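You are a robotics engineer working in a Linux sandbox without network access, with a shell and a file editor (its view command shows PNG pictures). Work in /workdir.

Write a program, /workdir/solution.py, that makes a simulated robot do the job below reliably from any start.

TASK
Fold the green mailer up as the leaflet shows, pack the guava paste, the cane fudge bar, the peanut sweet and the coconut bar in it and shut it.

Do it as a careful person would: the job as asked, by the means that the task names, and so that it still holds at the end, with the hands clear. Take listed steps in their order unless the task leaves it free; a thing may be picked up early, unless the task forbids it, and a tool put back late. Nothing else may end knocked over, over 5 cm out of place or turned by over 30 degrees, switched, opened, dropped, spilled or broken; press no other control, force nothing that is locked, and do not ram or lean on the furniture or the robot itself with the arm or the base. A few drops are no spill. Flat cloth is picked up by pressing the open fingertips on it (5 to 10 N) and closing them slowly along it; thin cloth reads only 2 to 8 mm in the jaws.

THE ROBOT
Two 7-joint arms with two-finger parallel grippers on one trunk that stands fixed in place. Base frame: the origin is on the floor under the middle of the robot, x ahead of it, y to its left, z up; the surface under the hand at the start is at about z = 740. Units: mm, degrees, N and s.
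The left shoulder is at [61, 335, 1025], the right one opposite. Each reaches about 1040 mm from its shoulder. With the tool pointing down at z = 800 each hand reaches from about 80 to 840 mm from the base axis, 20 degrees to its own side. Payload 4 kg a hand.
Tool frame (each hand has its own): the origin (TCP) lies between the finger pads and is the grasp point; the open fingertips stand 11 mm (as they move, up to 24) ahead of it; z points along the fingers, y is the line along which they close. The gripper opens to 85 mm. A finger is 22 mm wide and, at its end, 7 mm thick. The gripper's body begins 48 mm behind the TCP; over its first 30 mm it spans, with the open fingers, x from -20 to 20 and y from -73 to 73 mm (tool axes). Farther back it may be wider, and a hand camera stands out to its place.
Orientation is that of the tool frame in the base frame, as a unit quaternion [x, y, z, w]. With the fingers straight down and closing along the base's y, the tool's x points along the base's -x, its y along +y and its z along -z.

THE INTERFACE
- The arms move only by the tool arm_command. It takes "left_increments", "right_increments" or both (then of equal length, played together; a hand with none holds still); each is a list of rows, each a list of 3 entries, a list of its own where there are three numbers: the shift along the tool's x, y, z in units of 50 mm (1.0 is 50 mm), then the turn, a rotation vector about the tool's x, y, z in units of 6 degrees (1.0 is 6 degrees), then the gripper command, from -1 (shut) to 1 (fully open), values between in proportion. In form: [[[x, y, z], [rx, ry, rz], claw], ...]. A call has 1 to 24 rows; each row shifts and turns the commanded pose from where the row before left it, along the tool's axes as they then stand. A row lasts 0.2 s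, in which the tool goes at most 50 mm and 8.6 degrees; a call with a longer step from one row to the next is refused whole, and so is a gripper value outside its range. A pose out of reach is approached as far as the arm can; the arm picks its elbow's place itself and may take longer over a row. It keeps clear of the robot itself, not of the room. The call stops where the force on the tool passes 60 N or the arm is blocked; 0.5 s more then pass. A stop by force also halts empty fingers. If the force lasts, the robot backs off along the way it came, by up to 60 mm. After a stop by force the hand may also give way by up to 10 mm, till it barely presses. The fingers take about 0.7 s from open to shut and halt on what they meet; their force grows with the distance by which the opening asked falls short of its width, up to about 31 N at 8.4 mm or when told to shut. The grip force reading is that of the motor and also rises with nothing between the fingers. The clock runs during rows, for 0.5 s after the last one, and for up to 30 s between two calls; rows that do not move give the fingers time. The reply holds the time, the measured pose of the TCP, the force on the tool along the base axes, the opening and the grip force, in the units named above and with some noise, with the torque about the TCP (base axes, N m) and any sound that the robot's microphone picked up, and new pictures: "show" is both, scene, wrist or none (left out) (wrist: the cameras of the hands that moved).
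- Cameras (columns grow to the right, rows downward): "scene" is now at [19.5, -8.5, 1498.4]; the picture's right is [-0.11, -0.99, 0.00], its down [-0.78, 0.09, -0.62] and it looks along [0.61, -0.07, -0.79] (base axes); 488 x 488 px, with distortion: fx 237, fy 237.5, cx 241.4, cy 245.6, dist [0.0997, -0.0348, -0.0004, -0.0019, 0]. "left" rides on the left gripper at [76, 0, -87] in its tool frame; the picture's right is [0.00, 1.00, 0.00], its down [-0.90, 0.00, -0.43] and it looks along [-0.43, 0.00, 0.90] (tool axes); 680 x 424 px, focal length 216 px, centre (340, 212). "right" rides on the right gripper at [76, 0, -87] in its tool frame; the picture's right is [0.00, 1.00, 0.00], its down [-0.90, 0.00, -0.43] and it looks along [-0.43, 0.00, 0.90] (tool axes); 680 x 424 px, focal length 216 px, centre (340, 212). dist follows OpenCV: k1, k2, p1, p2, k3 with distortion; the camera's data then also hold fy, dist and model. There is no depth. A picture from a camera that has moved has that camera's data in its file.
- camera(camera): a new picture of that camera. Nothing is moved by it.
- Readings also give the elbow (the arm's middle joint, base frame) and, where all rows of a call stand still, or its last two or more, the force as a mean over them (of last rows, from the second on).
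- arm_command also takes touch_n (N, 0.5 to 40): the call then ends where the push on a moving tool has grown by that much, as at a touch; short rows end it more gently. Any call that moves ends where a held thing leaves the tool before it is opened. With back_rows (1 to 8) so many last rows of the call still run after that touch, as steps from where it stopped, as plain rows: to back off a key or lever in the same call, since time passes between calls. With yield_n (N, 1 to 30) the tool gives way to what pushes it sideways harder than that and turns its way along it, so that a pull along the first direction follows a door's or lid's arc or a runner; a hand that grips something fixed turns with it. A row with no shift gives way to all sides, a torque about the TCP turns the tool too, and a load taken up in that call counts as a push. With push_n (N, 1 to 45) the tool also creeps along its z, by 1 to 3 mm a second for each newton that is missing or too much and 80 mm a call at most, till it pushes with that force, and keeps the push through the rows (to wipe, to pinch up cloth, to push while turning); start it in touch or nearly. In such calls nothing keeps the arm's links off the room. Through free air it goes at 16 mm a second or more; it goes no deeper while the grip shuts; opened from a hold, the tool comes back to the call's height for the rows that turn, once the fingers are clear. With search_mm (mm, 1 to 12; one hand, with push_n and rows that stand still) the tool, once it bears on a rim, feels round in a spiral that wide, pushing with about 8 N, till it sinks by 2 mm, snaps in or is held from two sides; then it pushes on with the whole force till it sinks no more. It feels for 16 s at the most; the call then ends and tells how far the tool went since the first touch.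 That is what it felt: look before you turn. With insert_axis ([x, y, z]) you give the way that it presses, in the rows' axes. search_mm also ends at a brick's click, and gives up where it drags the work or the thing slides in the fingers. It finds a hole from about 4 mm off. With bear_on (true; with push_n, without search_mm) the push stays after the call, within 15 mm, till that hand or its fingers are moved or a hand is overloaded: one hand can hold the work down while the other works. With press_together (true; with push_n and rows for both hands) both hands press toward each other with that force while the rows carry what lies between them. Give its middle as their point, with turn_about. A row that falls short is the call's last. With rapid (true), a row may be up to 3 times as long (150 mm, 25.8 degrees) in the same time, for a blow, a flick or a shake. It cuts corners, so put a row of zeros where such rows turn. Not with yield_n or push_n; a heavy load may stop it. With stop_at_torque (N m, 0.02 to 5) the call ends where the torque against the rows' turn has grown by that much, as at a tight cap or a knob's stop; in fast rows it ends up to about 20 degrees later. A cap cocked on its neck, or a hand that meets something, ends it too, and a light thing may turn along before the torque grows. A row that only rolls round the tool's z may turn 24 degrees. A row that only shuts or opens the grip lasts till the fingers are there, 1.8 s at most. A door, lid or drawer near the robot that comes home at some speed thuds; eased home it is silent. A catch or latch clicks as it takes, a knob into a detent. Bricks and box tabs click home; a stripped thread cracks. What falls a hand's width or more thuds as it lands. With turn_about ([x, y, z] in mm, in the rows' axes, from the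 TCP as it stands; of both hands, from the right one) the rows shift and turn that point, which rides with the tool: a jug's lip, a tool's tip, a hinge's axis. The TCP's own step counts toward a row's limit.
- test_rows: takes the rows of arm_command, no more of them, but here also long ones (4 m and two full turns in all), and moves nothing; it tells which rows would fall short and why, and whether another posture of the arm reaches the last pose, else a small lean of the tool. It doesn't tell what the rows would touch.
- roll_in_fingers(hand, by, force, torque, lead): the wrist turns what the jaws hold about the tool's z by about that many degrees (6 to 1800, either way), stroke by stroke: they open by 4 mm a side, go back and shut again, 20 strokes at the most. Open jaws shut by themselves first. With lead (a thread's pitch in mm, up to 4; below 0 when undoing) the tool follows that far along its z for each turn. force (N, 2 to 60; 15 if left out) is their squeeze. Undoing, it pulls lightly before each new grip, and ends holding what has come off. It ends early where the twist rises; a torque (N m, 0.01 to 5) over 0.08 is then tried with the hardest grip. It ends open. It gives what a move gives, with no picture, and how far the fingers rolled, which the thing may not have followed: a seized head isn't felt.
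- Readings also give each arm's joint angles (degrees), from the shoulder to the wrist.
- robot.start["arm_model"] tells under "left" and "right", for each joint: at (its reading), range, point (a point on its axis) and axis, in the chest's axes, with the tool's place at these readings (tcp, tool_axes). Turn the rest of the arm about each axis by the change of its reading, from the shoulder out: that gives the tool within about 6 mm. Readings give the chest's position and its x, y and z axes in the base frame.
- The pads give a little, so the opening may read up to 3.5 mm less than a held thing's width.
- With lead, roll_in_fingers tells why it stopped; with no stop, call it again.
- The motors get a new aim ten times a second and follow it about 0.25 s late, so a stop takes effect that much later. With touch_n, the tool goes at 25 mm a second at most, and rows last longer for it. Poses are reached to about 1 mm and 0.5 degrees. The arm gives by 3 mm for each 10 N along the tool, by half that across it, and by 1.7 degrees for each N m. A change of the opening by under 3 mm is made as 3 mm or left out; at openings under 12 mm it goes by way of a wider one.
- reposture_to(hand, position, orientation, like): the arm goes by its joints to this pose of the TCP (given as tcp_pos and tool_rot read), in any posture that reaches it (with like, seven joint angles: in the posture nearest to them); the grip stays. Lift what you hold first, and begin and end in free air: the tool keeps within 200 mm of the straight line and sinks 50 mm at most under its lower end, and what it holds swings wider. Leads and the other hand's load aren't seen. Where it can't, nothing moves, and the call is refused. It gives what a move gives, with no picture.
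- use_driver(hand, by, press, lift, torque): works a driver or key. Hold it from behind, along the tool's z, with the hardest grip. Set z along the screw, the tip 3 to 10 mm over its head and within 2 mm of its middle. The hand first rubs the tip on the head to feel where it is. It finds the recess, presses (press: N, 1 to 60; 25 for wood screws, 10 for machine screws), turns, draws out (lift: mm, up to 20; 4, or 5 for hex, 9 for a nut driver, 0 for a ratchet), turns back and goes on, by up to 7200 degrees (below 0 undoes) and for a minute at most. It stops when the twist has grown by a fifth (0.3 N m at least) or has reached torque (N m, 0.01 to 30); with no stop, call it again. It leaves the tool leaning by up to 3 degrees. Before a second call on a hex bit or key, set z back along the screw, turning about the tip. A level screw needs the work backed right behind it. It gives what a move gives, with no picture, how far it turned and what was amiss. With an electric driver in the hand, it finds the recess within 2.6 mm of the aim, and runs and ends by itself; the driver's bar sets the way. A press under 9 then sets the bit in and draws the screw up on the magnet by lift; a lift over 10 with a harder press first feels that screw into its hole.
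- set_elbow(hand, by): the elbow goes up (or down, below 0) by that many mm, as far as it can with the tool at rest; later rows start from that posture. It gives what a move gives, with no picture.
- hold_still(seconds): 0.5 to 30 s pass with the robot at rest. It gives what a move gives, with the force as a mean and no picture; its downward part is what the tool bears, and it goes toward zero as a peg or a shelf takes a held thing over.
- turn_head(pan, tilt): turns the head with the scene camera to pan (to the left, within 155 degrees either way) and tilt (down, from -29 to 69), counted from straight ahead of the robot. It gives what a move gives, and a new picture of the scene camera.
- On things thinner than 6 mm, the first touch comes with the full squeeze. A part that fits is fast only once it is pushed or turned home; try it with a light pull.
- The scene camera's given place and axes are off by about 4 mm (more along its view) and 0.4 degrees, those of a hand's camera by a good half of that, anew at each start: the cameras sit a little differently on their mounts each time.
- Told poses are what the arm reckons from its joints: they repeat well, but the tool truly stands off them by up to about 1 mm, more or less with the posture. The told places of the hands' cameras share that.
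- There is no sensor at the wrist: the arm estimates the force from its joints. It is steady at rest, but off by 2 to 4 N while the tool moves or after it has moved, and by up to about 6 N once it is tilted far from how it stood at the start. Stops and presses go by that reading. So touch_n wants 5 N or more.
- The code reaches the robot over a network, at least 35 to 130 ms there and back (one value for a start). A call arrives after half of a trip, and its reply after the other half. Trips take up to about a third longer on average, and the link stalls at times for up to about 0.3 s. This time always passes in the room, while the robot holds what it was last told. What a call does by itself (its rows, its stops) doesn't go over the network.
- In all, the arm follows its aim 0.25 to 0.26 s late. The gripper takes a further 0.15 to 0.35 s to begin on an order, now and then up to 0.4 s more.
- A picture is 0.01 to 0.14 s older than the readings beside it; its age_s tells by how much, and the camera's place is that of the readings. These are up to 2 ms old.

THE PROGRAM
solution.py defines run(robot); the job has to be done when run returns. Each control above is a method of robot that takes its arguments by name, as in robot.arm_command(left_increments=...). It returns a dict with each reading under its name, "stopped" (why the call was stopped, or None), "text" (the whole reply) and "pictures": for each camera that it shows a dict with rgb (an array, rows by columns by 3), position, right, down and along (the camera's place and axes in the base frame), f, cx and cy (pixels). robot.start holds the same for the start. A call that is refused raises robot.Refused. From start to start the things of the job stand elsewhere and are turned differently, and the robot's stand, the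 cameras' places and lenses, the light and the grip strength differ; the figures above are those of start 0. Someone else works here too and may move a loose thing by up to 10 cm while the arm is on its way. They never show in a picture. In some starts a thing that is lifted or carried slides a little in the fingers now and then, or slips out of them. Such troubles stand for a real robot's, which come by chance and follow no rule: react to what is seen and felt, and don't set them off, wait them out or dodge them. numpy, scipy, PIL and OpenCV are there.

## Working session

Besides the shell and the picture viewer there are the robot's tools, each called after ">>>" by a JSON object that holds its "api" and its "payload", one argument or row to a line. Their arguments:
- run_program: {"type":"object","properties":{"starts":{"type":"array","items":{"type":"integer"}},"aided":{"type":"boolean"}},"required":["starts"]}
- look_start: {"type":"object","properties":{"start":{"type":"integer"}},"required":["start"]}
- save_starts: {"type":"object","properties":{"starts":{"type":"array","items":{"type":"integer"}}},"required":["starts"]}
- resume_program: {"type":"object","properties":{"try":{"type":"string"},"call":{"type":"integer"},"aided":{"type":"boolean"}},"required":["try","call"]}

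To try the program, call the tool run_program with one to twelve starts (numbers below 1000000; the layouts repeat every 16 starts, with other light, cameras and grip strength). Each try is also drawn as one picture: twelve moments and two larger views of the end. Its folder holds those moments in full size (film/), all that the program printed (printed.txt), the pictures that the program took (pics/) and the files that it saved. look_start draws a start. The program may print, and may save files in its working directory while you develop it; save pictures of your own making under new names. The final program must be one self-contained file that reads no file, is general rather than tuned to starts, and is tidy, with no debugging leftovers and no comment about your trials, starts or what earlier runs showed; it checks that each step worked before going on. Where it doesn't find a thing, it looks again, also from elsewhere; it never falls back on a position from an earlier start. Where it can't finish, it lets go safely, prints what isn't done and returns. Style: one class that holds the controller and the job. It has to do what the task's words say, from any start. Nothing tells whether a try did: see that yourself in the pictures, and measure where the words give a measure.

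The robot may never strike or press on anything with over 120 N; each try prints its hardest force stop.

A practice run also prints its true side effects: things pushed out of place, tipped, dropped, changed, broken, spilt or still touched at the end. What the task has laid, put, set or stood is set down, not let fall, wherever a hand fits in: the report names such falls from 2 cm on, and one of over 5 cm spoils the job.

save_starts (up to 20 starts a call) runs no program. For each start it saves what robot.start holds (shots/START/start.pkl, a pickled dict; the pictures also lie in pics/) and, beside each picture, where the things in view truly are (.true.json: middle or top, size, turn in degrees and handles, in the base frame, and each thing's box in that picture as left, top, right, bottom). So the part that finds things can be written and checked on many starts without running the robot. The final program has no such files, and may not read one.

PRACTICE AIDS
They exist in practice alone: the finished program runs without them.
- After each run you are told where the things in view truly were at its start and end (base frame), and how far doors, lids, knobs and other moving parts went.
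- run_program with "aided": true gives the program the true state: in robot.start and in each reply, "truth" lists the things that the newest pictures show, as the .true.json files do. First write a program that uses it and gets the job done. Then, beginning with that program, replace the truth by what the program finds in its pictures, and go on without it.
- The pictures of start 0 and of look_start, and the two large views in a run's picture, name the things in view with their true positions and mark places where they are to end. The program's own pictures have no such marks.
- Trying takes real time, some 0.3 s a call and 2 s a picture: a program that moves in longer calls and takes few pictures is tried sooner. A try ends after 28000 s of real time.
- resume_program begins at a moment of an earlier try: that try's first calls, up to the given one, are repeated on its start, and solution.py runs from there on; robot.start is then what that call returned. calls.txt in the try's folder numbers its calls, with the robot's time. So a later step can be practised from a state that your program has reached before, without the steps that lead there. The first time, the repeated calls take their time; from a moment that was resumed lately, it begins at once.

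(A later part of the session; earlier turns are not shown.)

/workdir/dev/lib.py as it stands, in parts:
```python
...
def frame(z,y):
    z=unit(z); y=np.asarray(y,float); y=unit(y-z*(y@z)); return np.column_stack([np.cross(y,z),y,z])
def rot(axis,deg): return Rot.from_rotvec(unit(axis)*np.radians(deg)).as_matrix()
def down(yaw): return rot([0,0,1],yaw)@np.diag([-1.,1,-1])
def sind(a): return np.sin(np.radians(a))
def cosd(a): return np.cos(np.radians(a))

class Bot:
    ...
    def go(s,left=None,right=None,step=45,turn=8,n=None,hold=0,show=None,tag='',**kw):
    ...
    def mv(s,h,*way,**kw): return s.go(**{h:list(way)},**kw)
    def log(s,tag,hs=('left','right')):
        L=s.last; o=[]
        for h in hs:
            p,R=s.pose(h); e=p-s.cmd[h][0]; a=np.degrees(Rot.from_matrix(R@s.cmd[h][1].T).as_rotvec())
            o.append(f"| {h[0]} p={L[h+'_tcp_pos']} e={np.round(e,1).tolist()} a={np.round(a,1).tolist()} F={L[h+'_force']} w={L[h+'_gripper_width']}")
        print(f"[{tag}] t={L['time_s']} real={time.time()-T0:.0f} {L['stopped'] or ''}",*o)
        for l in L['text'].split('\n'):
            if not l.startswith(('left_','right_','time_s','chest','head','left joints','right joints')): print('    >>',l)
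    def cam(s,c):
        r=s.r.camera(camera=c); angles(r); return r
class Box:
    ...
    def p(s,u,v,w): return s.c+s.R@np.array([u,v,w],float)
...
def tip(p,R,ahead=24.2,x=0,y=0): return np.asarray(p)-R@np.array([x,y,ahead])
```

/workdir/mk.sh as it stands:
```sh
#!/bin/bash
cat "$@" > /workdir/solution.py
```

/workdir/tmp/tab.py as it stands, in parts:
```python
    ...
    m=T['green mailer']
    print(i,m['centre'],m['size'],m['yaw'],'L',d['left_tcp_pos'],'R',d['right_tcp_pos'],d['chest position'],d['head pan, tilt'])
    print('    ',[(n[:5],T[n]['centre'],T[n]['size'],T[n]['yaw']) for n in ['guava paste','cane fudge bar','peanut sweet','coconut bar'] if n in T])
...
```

View /workdir/tmp/a.png

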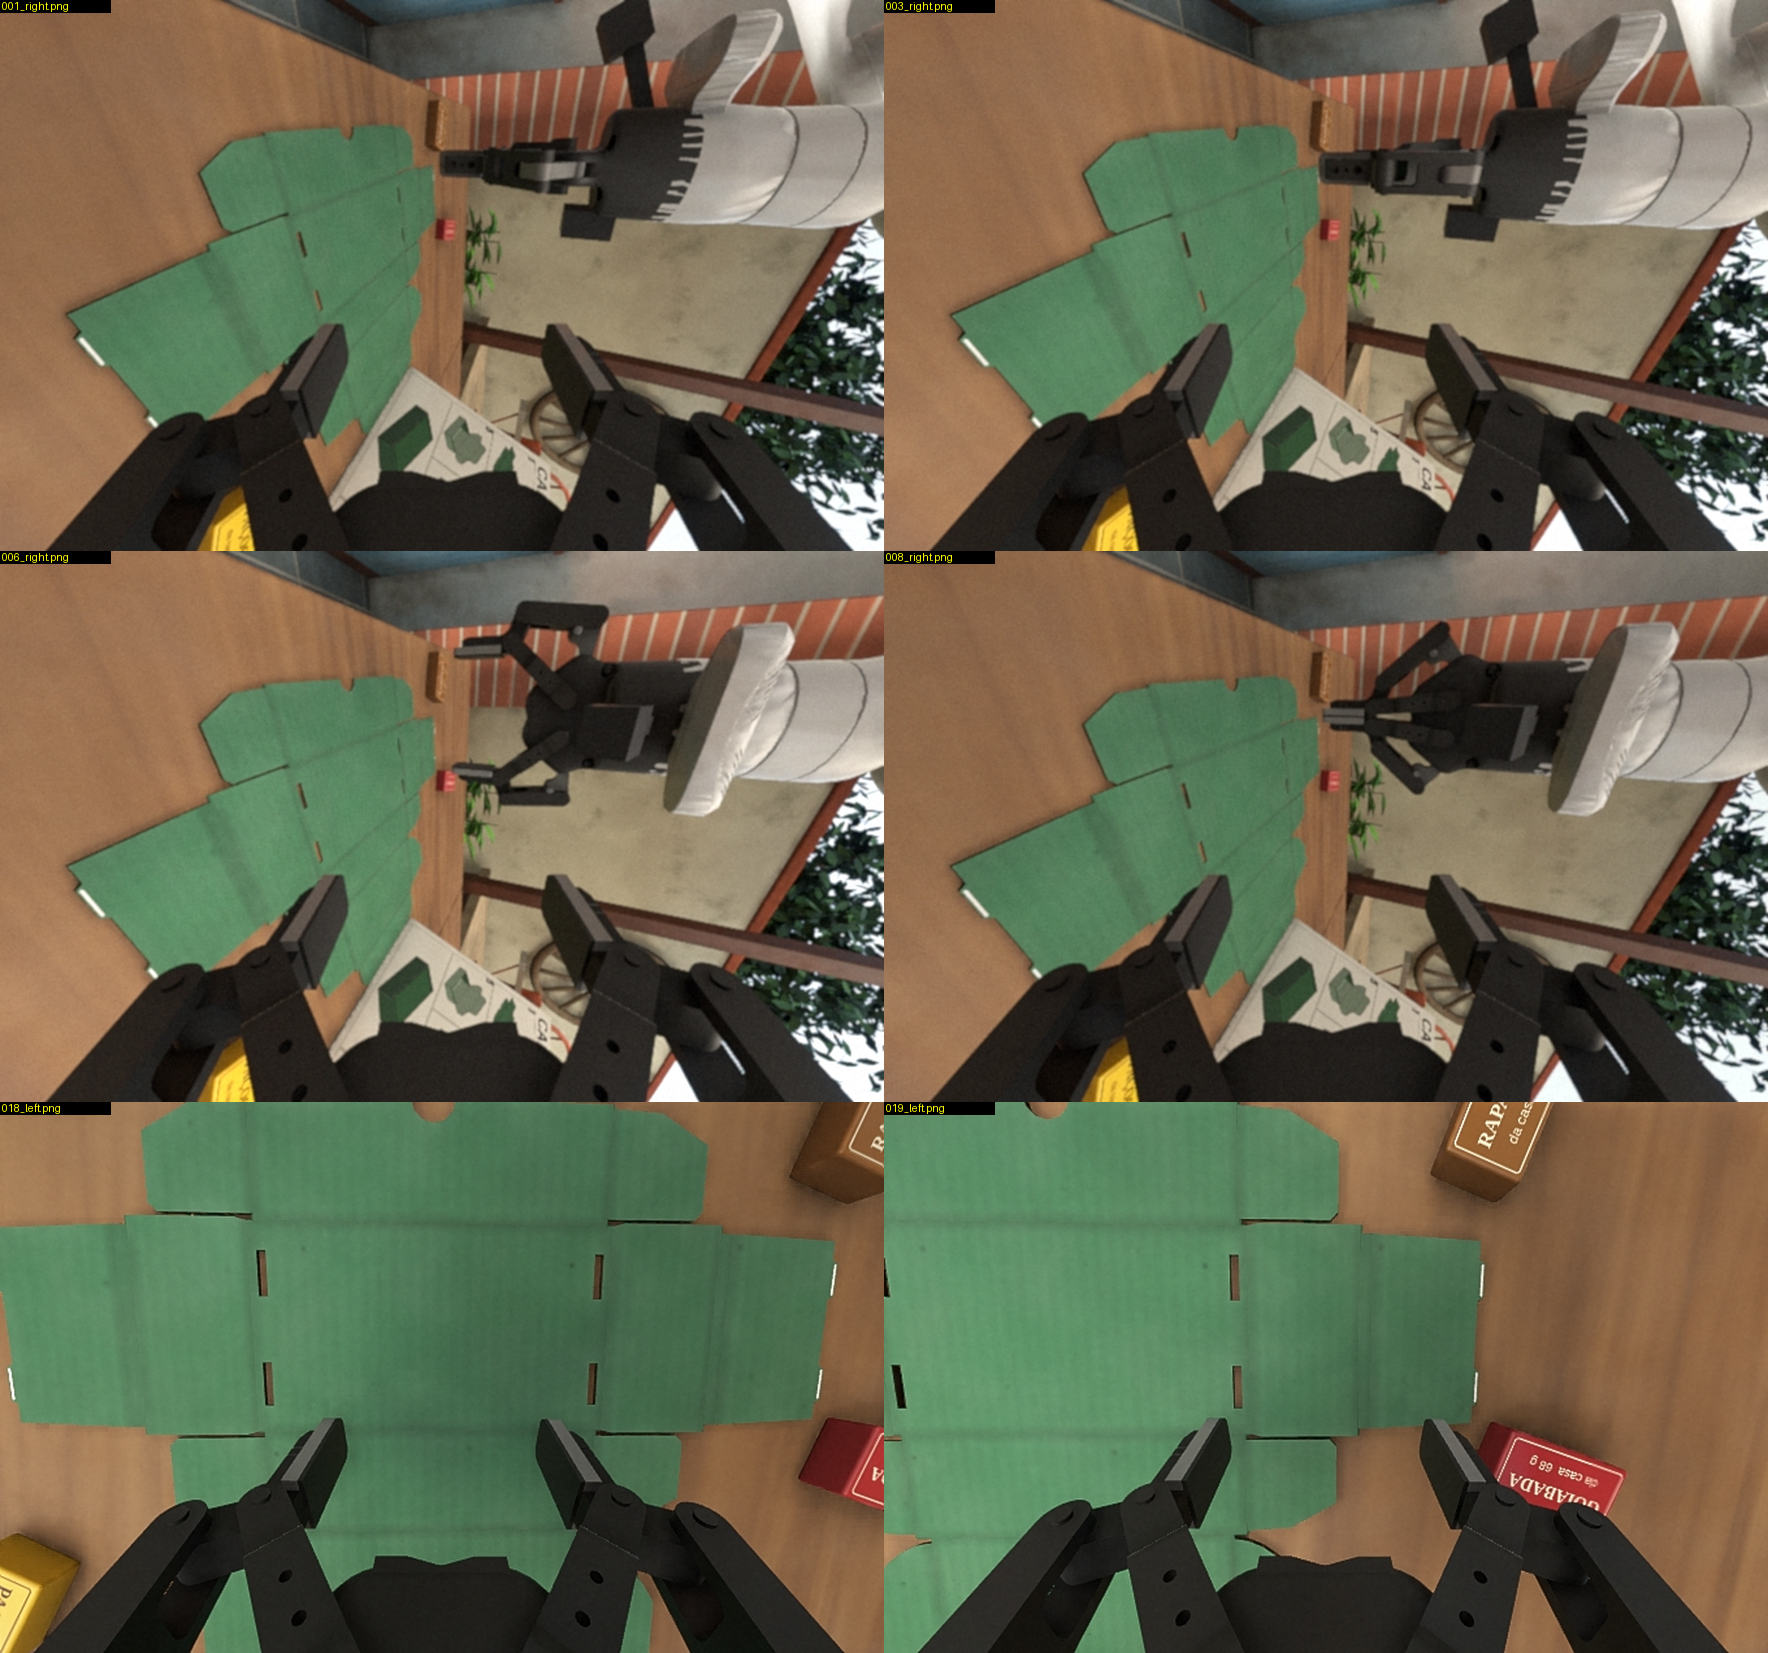

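```bash
cd /workdir; cat > dev/vis.py <<'E'
import numpy as np, cv2, json
from PIL import Image
def load(f):
    c=json.load(open(f.replace('.png','.json'))); c={k:(np.array(v) if isinstance(v,list) else v) for k,v in c.items()}
    c['rgb']=np.array(Image.open(f).convert('RGB')); return c
def proj(c,P):
    d=np.asarray(P,float)-c['position']; z=d@c['along']; x=d@c['right']/z; y=d@c['down']/z
    if 'dist' in c:
        k1,k2,p1,p2,k3=c['dist']; r=x*x+y*y; g=1+k1*r+k2*r*r+k3*r**3
        x,y=x*g+2*p1*x*y+p2*(r+2*x*x),y*g+p1*(r+2*y*y)+2*p2*x*y
    return np.stack([c['cx']+c['f']*x,c['cy']+c.get('fy',c['f'])*y],-1),z
def plane(c,o,a,b,ra,rb,s,off=0.5):
    A,Bb=np.meshgrid(np.arange(ra[0],ra[1],1/s),np.arange(rb[1],rb[0],-1/s))
    P=np.asarray(o,float)+A[...,None]*np.asarray(a,float)+Bb[...,None]*np.asarray(b,float)
    uv,z=proj(c,P); uv=(uv-off).astype(np.float32); uv[z<1]=-10
    return cv2.remap(c['rgb'],uv[...,0],uv[...,1],cv2.INTER_CUBIC)
def grid(im,ra,rb,s,st=20):
    im=im.copy(); ov=im.copy()
    for a in range(int(np.ceil(ra[0]/st))*st,ra[1],st):
        x=int(round((a-ra[0])*s)); cv2.line(ov,(x,0),(x,im.shape[0]),(255,255,0),1); cv2.putText(im,str(a),(x+1,12),0,0.4,(255,0,255),1)
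    for b in range(int(np.ceil(rb[0]/st))*st,rb[1],st):
        y=int(round((rb[1]-b)*s)); cv2.line(ov,(0,y),(im.shape[1],y),(255,255,0),1); cv2.putText(im,str(b),(1,y-1),0,0.4,(255,0,255),1)
    return cv2.addWeighted(im,0.75,ov,0.25,0)
E
cat > tmp/o.py <<'E'
import sys; sys.path.insert(0,'dev')
from vis import *
d='runs/005_start9/pics/'
c=load(d+'001_right.png'); ra,rb=(-260,40),(-80,120)
a=grid(plane(c,[500,40,860],[0,0,-1],[-1,0,0],ra,rb,3),ra,rb,3)
c=load(d+'008_right.png'); rb=(-100,100)
b=grid(plane(c,[500,40,860],[0,0,-1],[-1,0,0],ra,rb,3),ra,rb,3)
c=load(d+'006_right.png')
e=grid(plane(c,[500,40,860],[0,0,-1],[-1,0,0],ra,rb,3),ra,rb,3)
c=load(d+'003_right.png'); rb=(-80,120)
f=grid(plane(c,[500,40,860],[0,0,-1],[-1,0,0],ra,rb,3),ra,rb,3)
im=np.vstack([np.hstack([a,b]),np.hstack([f,e])]); Image.fromarray((255*(im/255.)**0.6).astype(np.uint8)).save('tmp/a.png')
print(c['position'])
E
python3 tmp/o.py
```

```text
[ 484.5 -213.1  928.9]
```

View /workdir/tmp/a.png

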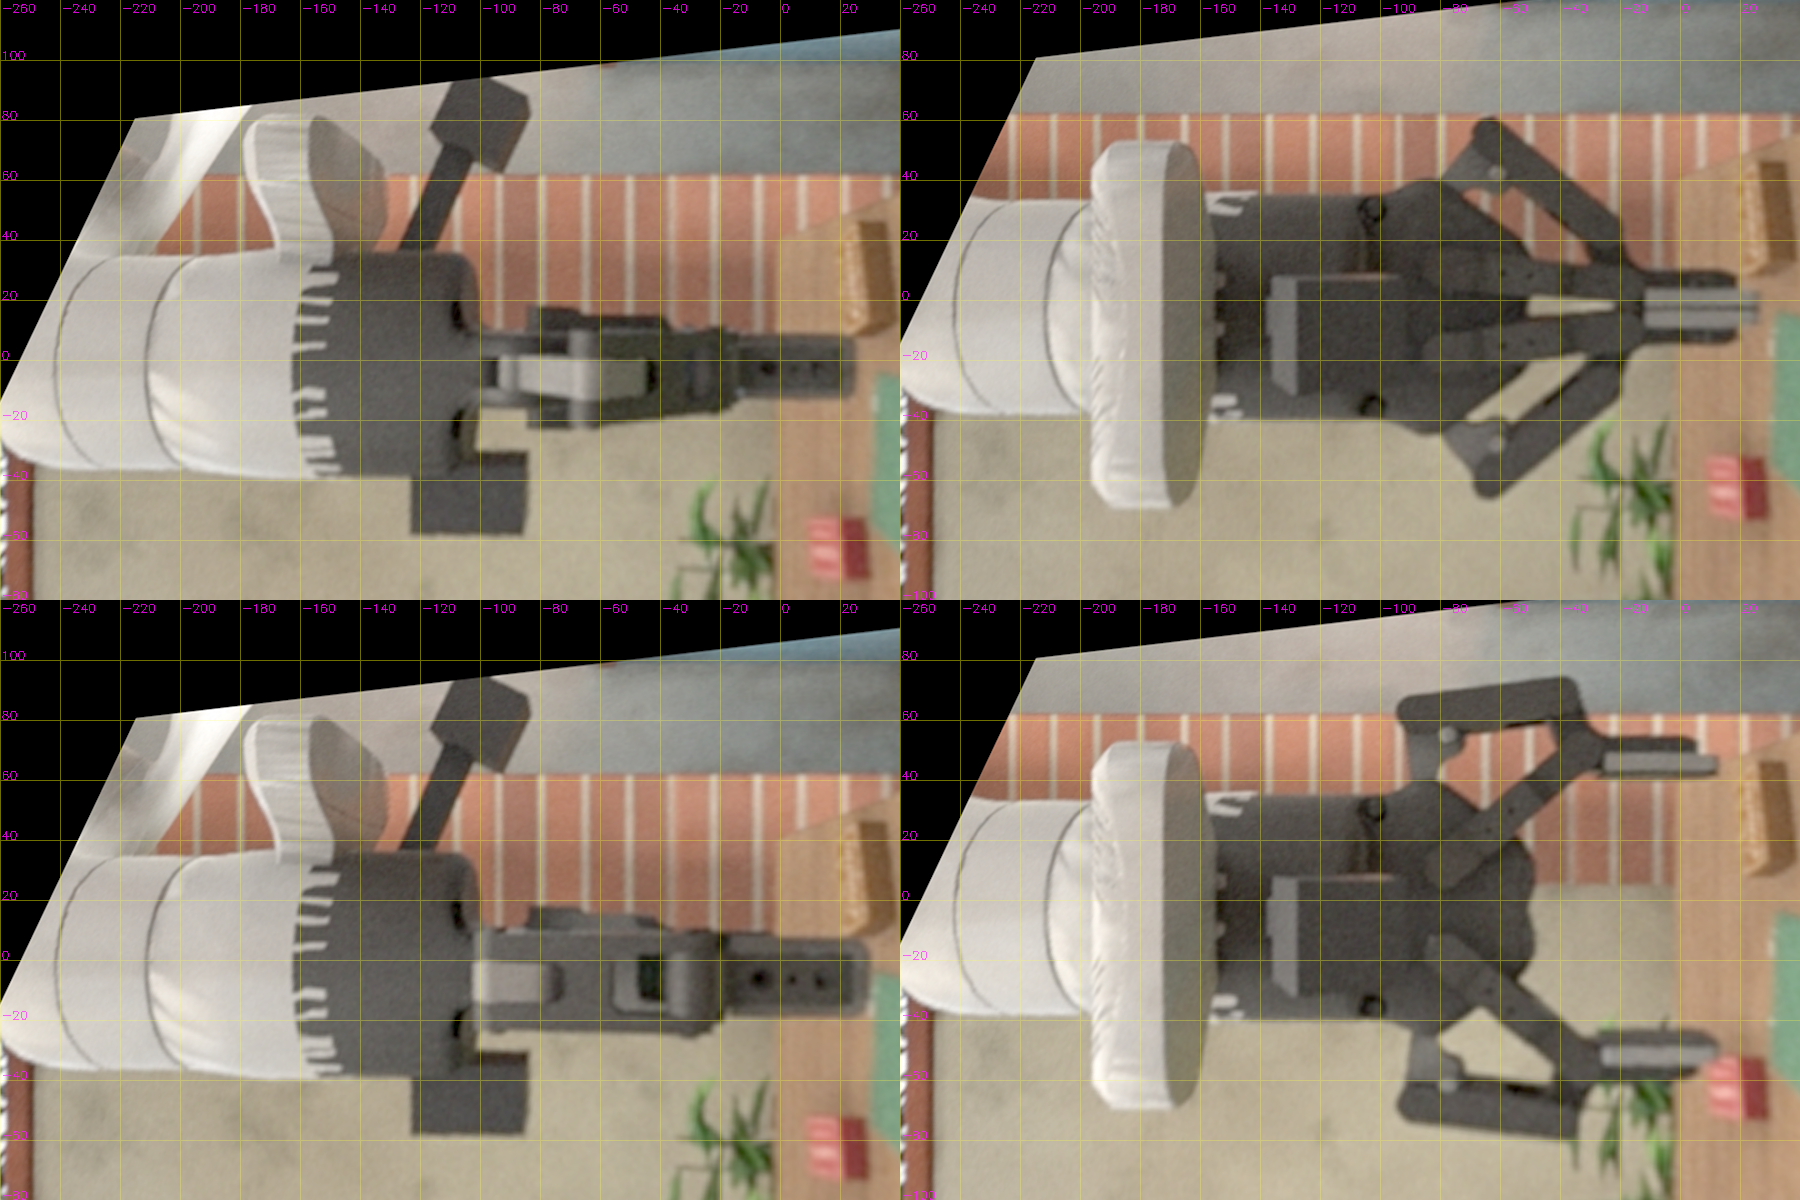

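```bash
cd /workdir; cat > tmp/o.py <<'E'
import sys; sys.path.insert(0,'dev')
from vis import *
import json
def fr(c,y): a=np.radians(y); return [c[0],c[1],743],[np.cos(a),np.sin(a),0],[-np.sin(a),np.cos(a),0]
c=load('runs/005_start9/pics/018_left.png'); ra,rb=(-230,230),(-120,120)
a=grid(plane(c,*fr([582,45],-85.3),ra,rb,4),ra,rb,4,10)
c=load('runs/002_start1/pics/007_left.png'); rb=(100,280)
b=grid(plane(c,*fr([523,14],-85.7),ra,rb,4),ra,rb,4,10)
Image.fromarray(np.vstack([b,a])).save('tmp/a.png')
E
python3 tmp/o.py
```

```text
(no output)
```

View /workdir/tmp/a.png

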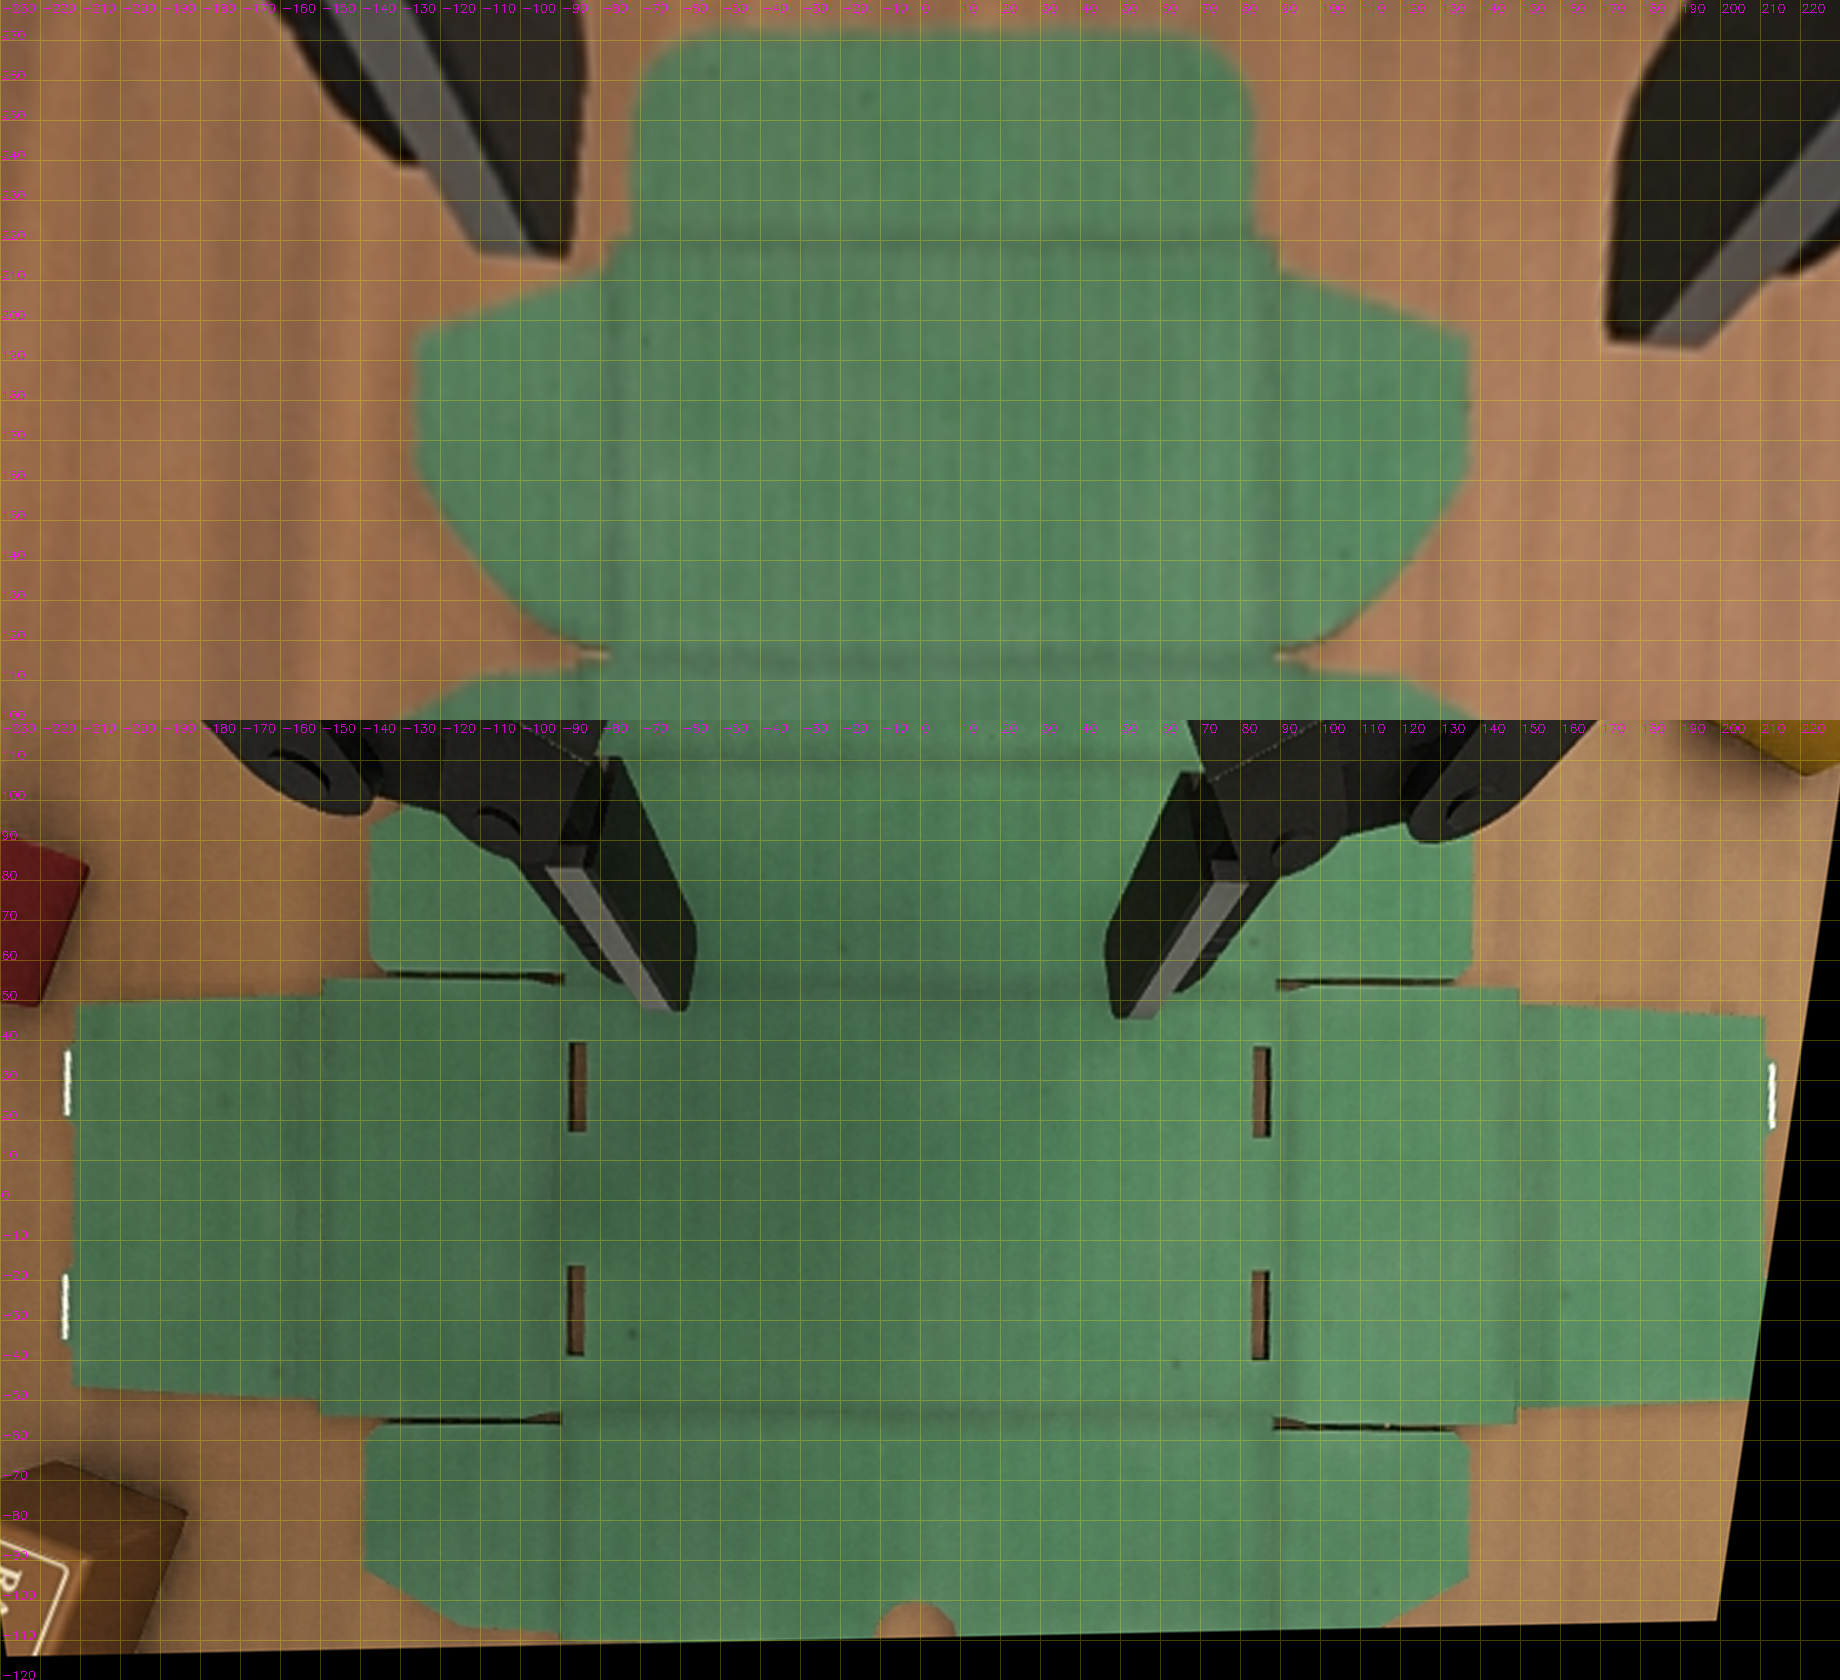

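```bash
cd /workdir; cat > tmp/o.py <<'E'
import sys; sys.path.insert(0,'dev')
from vis import *
ims=[]
for i in range(16):
    c=load(f'shots/{i}/pics/000_scene.png'); ra,rb=(-600,600),(300,1000)
    ims.append(grid(plane(c,[0,0,740],[0,-1,0],[1,0,0],ra,rb,0.4),ra,rb,0.4,100))
Image.fromarray(np.vstack([np.hstack(ims[k:k+4]) for k in range(0,16,4)])).save('tmp/a.png')
E
python3 tmp/o.py
```

```text
(no output)
```

View /workdir/tmp/a.png

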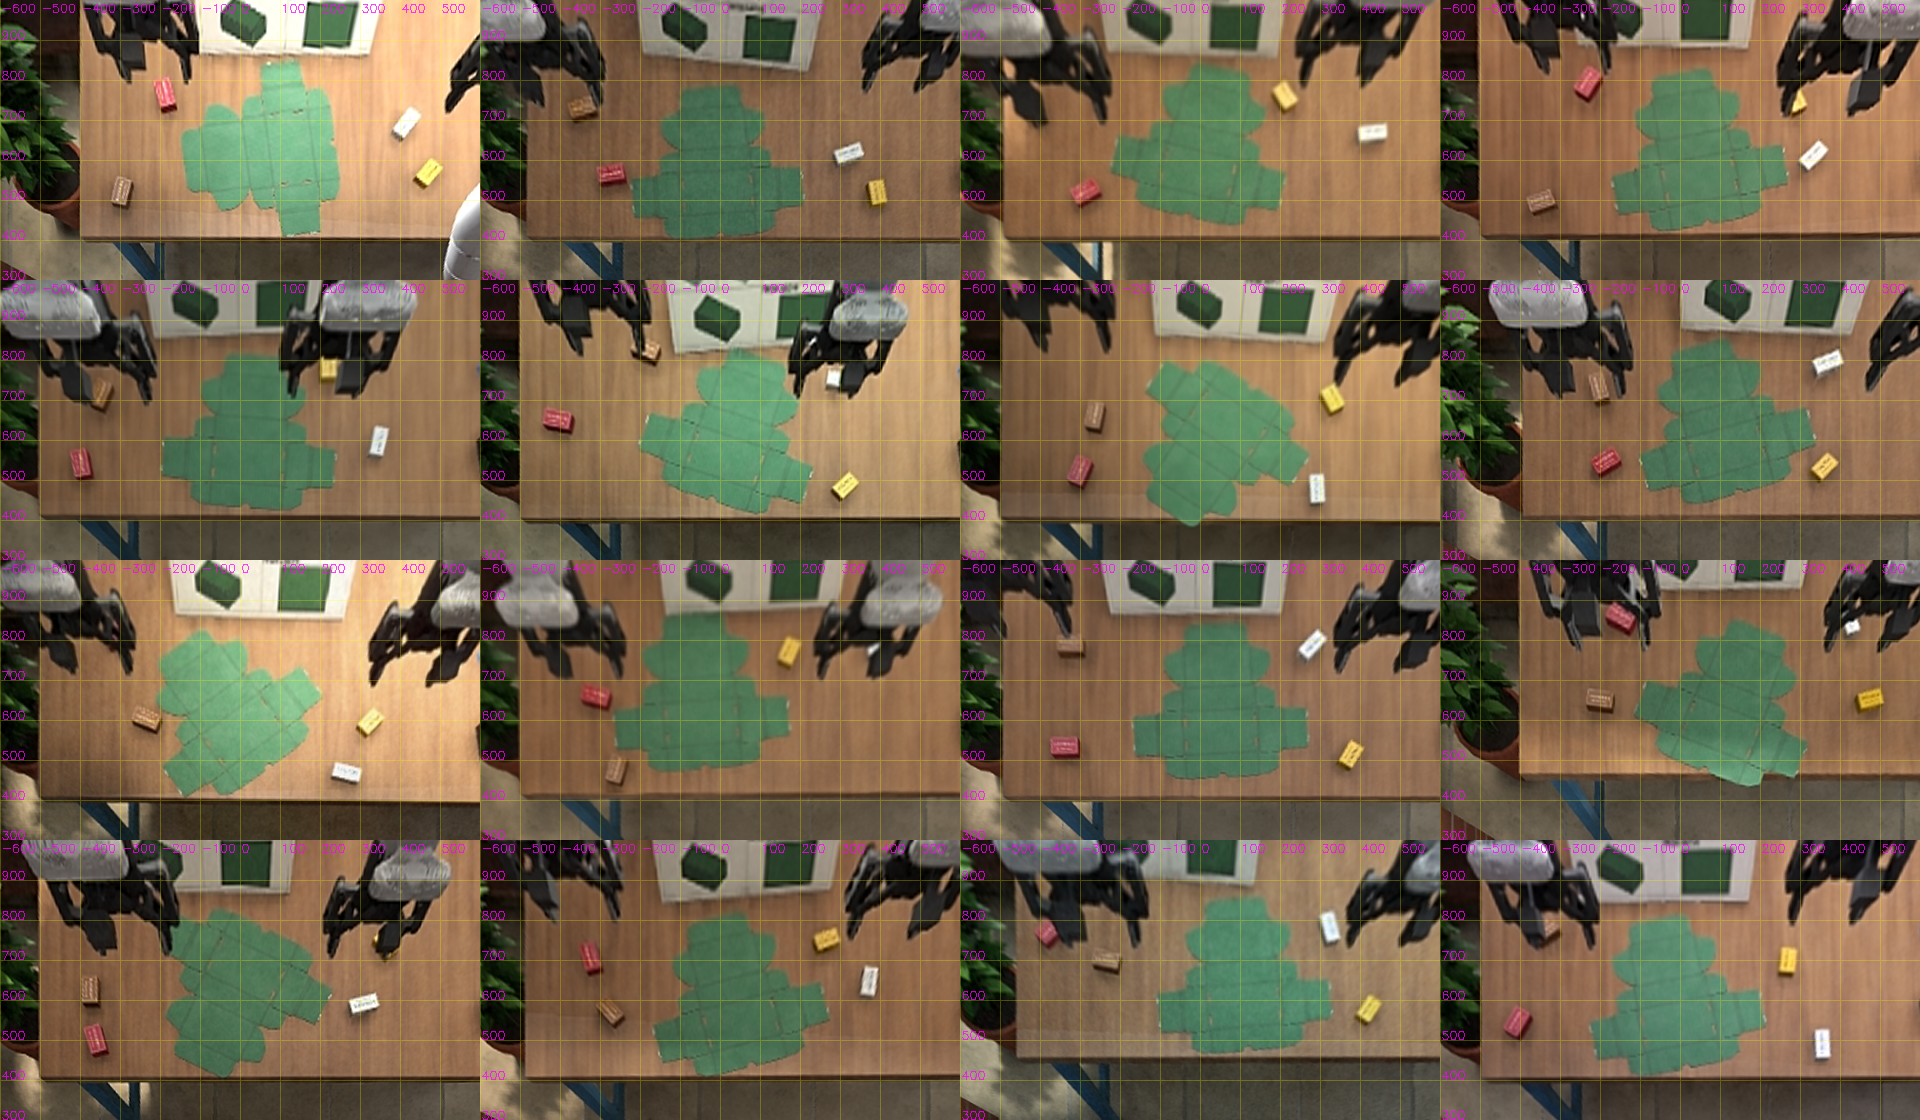

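```bash
cd /workdir; cat >> dev/lib.py <<'E'
import os,builtins
def print(*a):
    with open('log.txt','a') as f: builtins.print(*a,file=f)
START=int(os.getcwd().split('start')[-1].split('_')[0]) if 'start' in os.getcwd() else 0
E
cat > dev/e5.py <<'E'
def run(robot):
    b=Bot(robot)
    m=[t for t in robot.start['truth'] if t['name']=='green mailer'][0]
    B=Box(m['centre'],m['yaw'])
    [front,front,edge,side][START//16](b,B)
def front(b,B):
    R0=rot(B.d(1,0,0),0 if START==10 else 3)@down(3)
    RL=rot(B.d(0,1,0),-20)@down(93)
    def P(v,w): return tip(B.p(25,v,w),R0,x=-11)
    b.go(left=[(tip(B.p(25,35,20),RL,x=-11),RL,0)],right=[(P(-120,20),R0,0)],tag='a')
    w0=0.3 if START==10 else -1.5
    b.go(left=[(tip(B.p(25,35,-20),RL,x=-11),RL,0)],right=[(P(-114,w0),R0,0)],step=8,tag='down')
    for v in (-110,-107,-104,-102):
        b.mv('right',(P(v,w0),),tag=f'v{v}'); b.log('',('left',))
    r=48
    for A in ((1,2,3),(4,5,6),(8,10,12),(15,18,21)):
        b.mv('right',*[(P(-54-r*cosd(a),w0+56*sind(a)),) for a in A],tag=f'{A}',show='wrist')
    b.mv('right',*[(P(-54-r*cosd(a),w0+r*sind(a)),) for a in (25,30,35,40,45)],tag='45',show='wrist')
    b.mv('right',(P(-110,45),),tag='back',show='wrist')
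def side(b,B):
    R0=down(-87)@np.eye(3)
    R0=down(3)
    RL=rot(B.d(0,1,0),-20)@down(93)
    def P(u,w): return tip(B.p(u,0,w),R0,y=7.5)
    b.go(left=[(tip(B.p(40,0,20),RL,x=-11),RL,0)],right=[(P(225,20),R0,0)],tag='a')
    w0=-0.5
    b.go(left=[(tip(B.p(40,0,-20),RL,x=-11),RL,0)],right=[(P(218,w0),R0,0)],step=8,tag='down')
    for u in (212,209,206):
        b.mv('right',(P(u,w0),),tag=f'u{u}'); b.log('',('left',))
    r=113
    for A in ((1,2,3),(4,5,6),(8,10,12),(15,18,21)):
        b.mv('right',*[(P(93+r*cosd(a),w0+119*sind(a)),) for a in A],tag=f'{A}',show='wrist')
    b.mv('right',(P(220,45),),tag='back',show='wrist')
def edge(b,B):
    RL=down(3)
    b.go(left=[(tip(B.p(0,30,20),RL,ahead=11),RL,85)],tag='a')
    b.mv('left',(tip(B.p(0,30,-2),RL,ahead=11),),step=8,tag='down',show='wrist')
    B=Box([472,-45],-90); RL=down(0)
    b.mv('left',(tip(B.p(0,30,-2),RL,ahead=11),RL),step=15,tag='slid',show='wrist')
    b.mv('left',(tip(B.p(0,30,25),RL,ahead=11),RL),tag='up',show='wrist')
    m=[t for t in b.last['truth'] if t['name']=='green mailer'][0]
    B=Box(m['centre'],m['yaw'])
    RL=rot(B.d(0,1,0),-25)@down(90)
    R0=rot([0,1,0],-50)@down(0)
    R0=frame([sind(50),0,-cosd(50)],[-cosd(50),0,-sind(50)])
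    R0=rot([0,1,0],-50)@down(-90)
    def P(v,w): return tip(B.p(30,v,w),R0)
    b.go(left=[(tip(B.p(20,35,20),RL,x=-11),RL,0)],right=[(P(-150,60),R0,0),(P(-150,-25),R0,0)],tag='a')
    b.go(left=[(tip(B.p(20,35,-12),RL,x=-11),RL,0)],right=[(P(-98,-25),R0,0)],step=10,tag='down',show='wrist')
    for v,w in ((-98,-5),(-98,5),(-90,20)):
        b.mv('right',(P(v,w),),step=10,tag=f'{v},{w}',show='wrist')
    b.mv('right',(P(-115,10),),tag='back',show='wrist')
    for v,w in ((-75,30),(-58,38)):
        b.mv('right',(P(v,w),),step=10,tag=f'{v},{w}',show='wrist')
    b.mv('right',(P(-100,30),),tag='back',show='wrist')
    b.mv('right',(P(-35,35),),step=12,tag='over',show='wrist')
    b.mv('right',(P(-100,30),),tag='back',show='wrist')
    b.r.hold_still(seconds=3); b.cam('right')
E
./mk.sh dev/lib.py dev/e5.py
```

```text
(no output)
```

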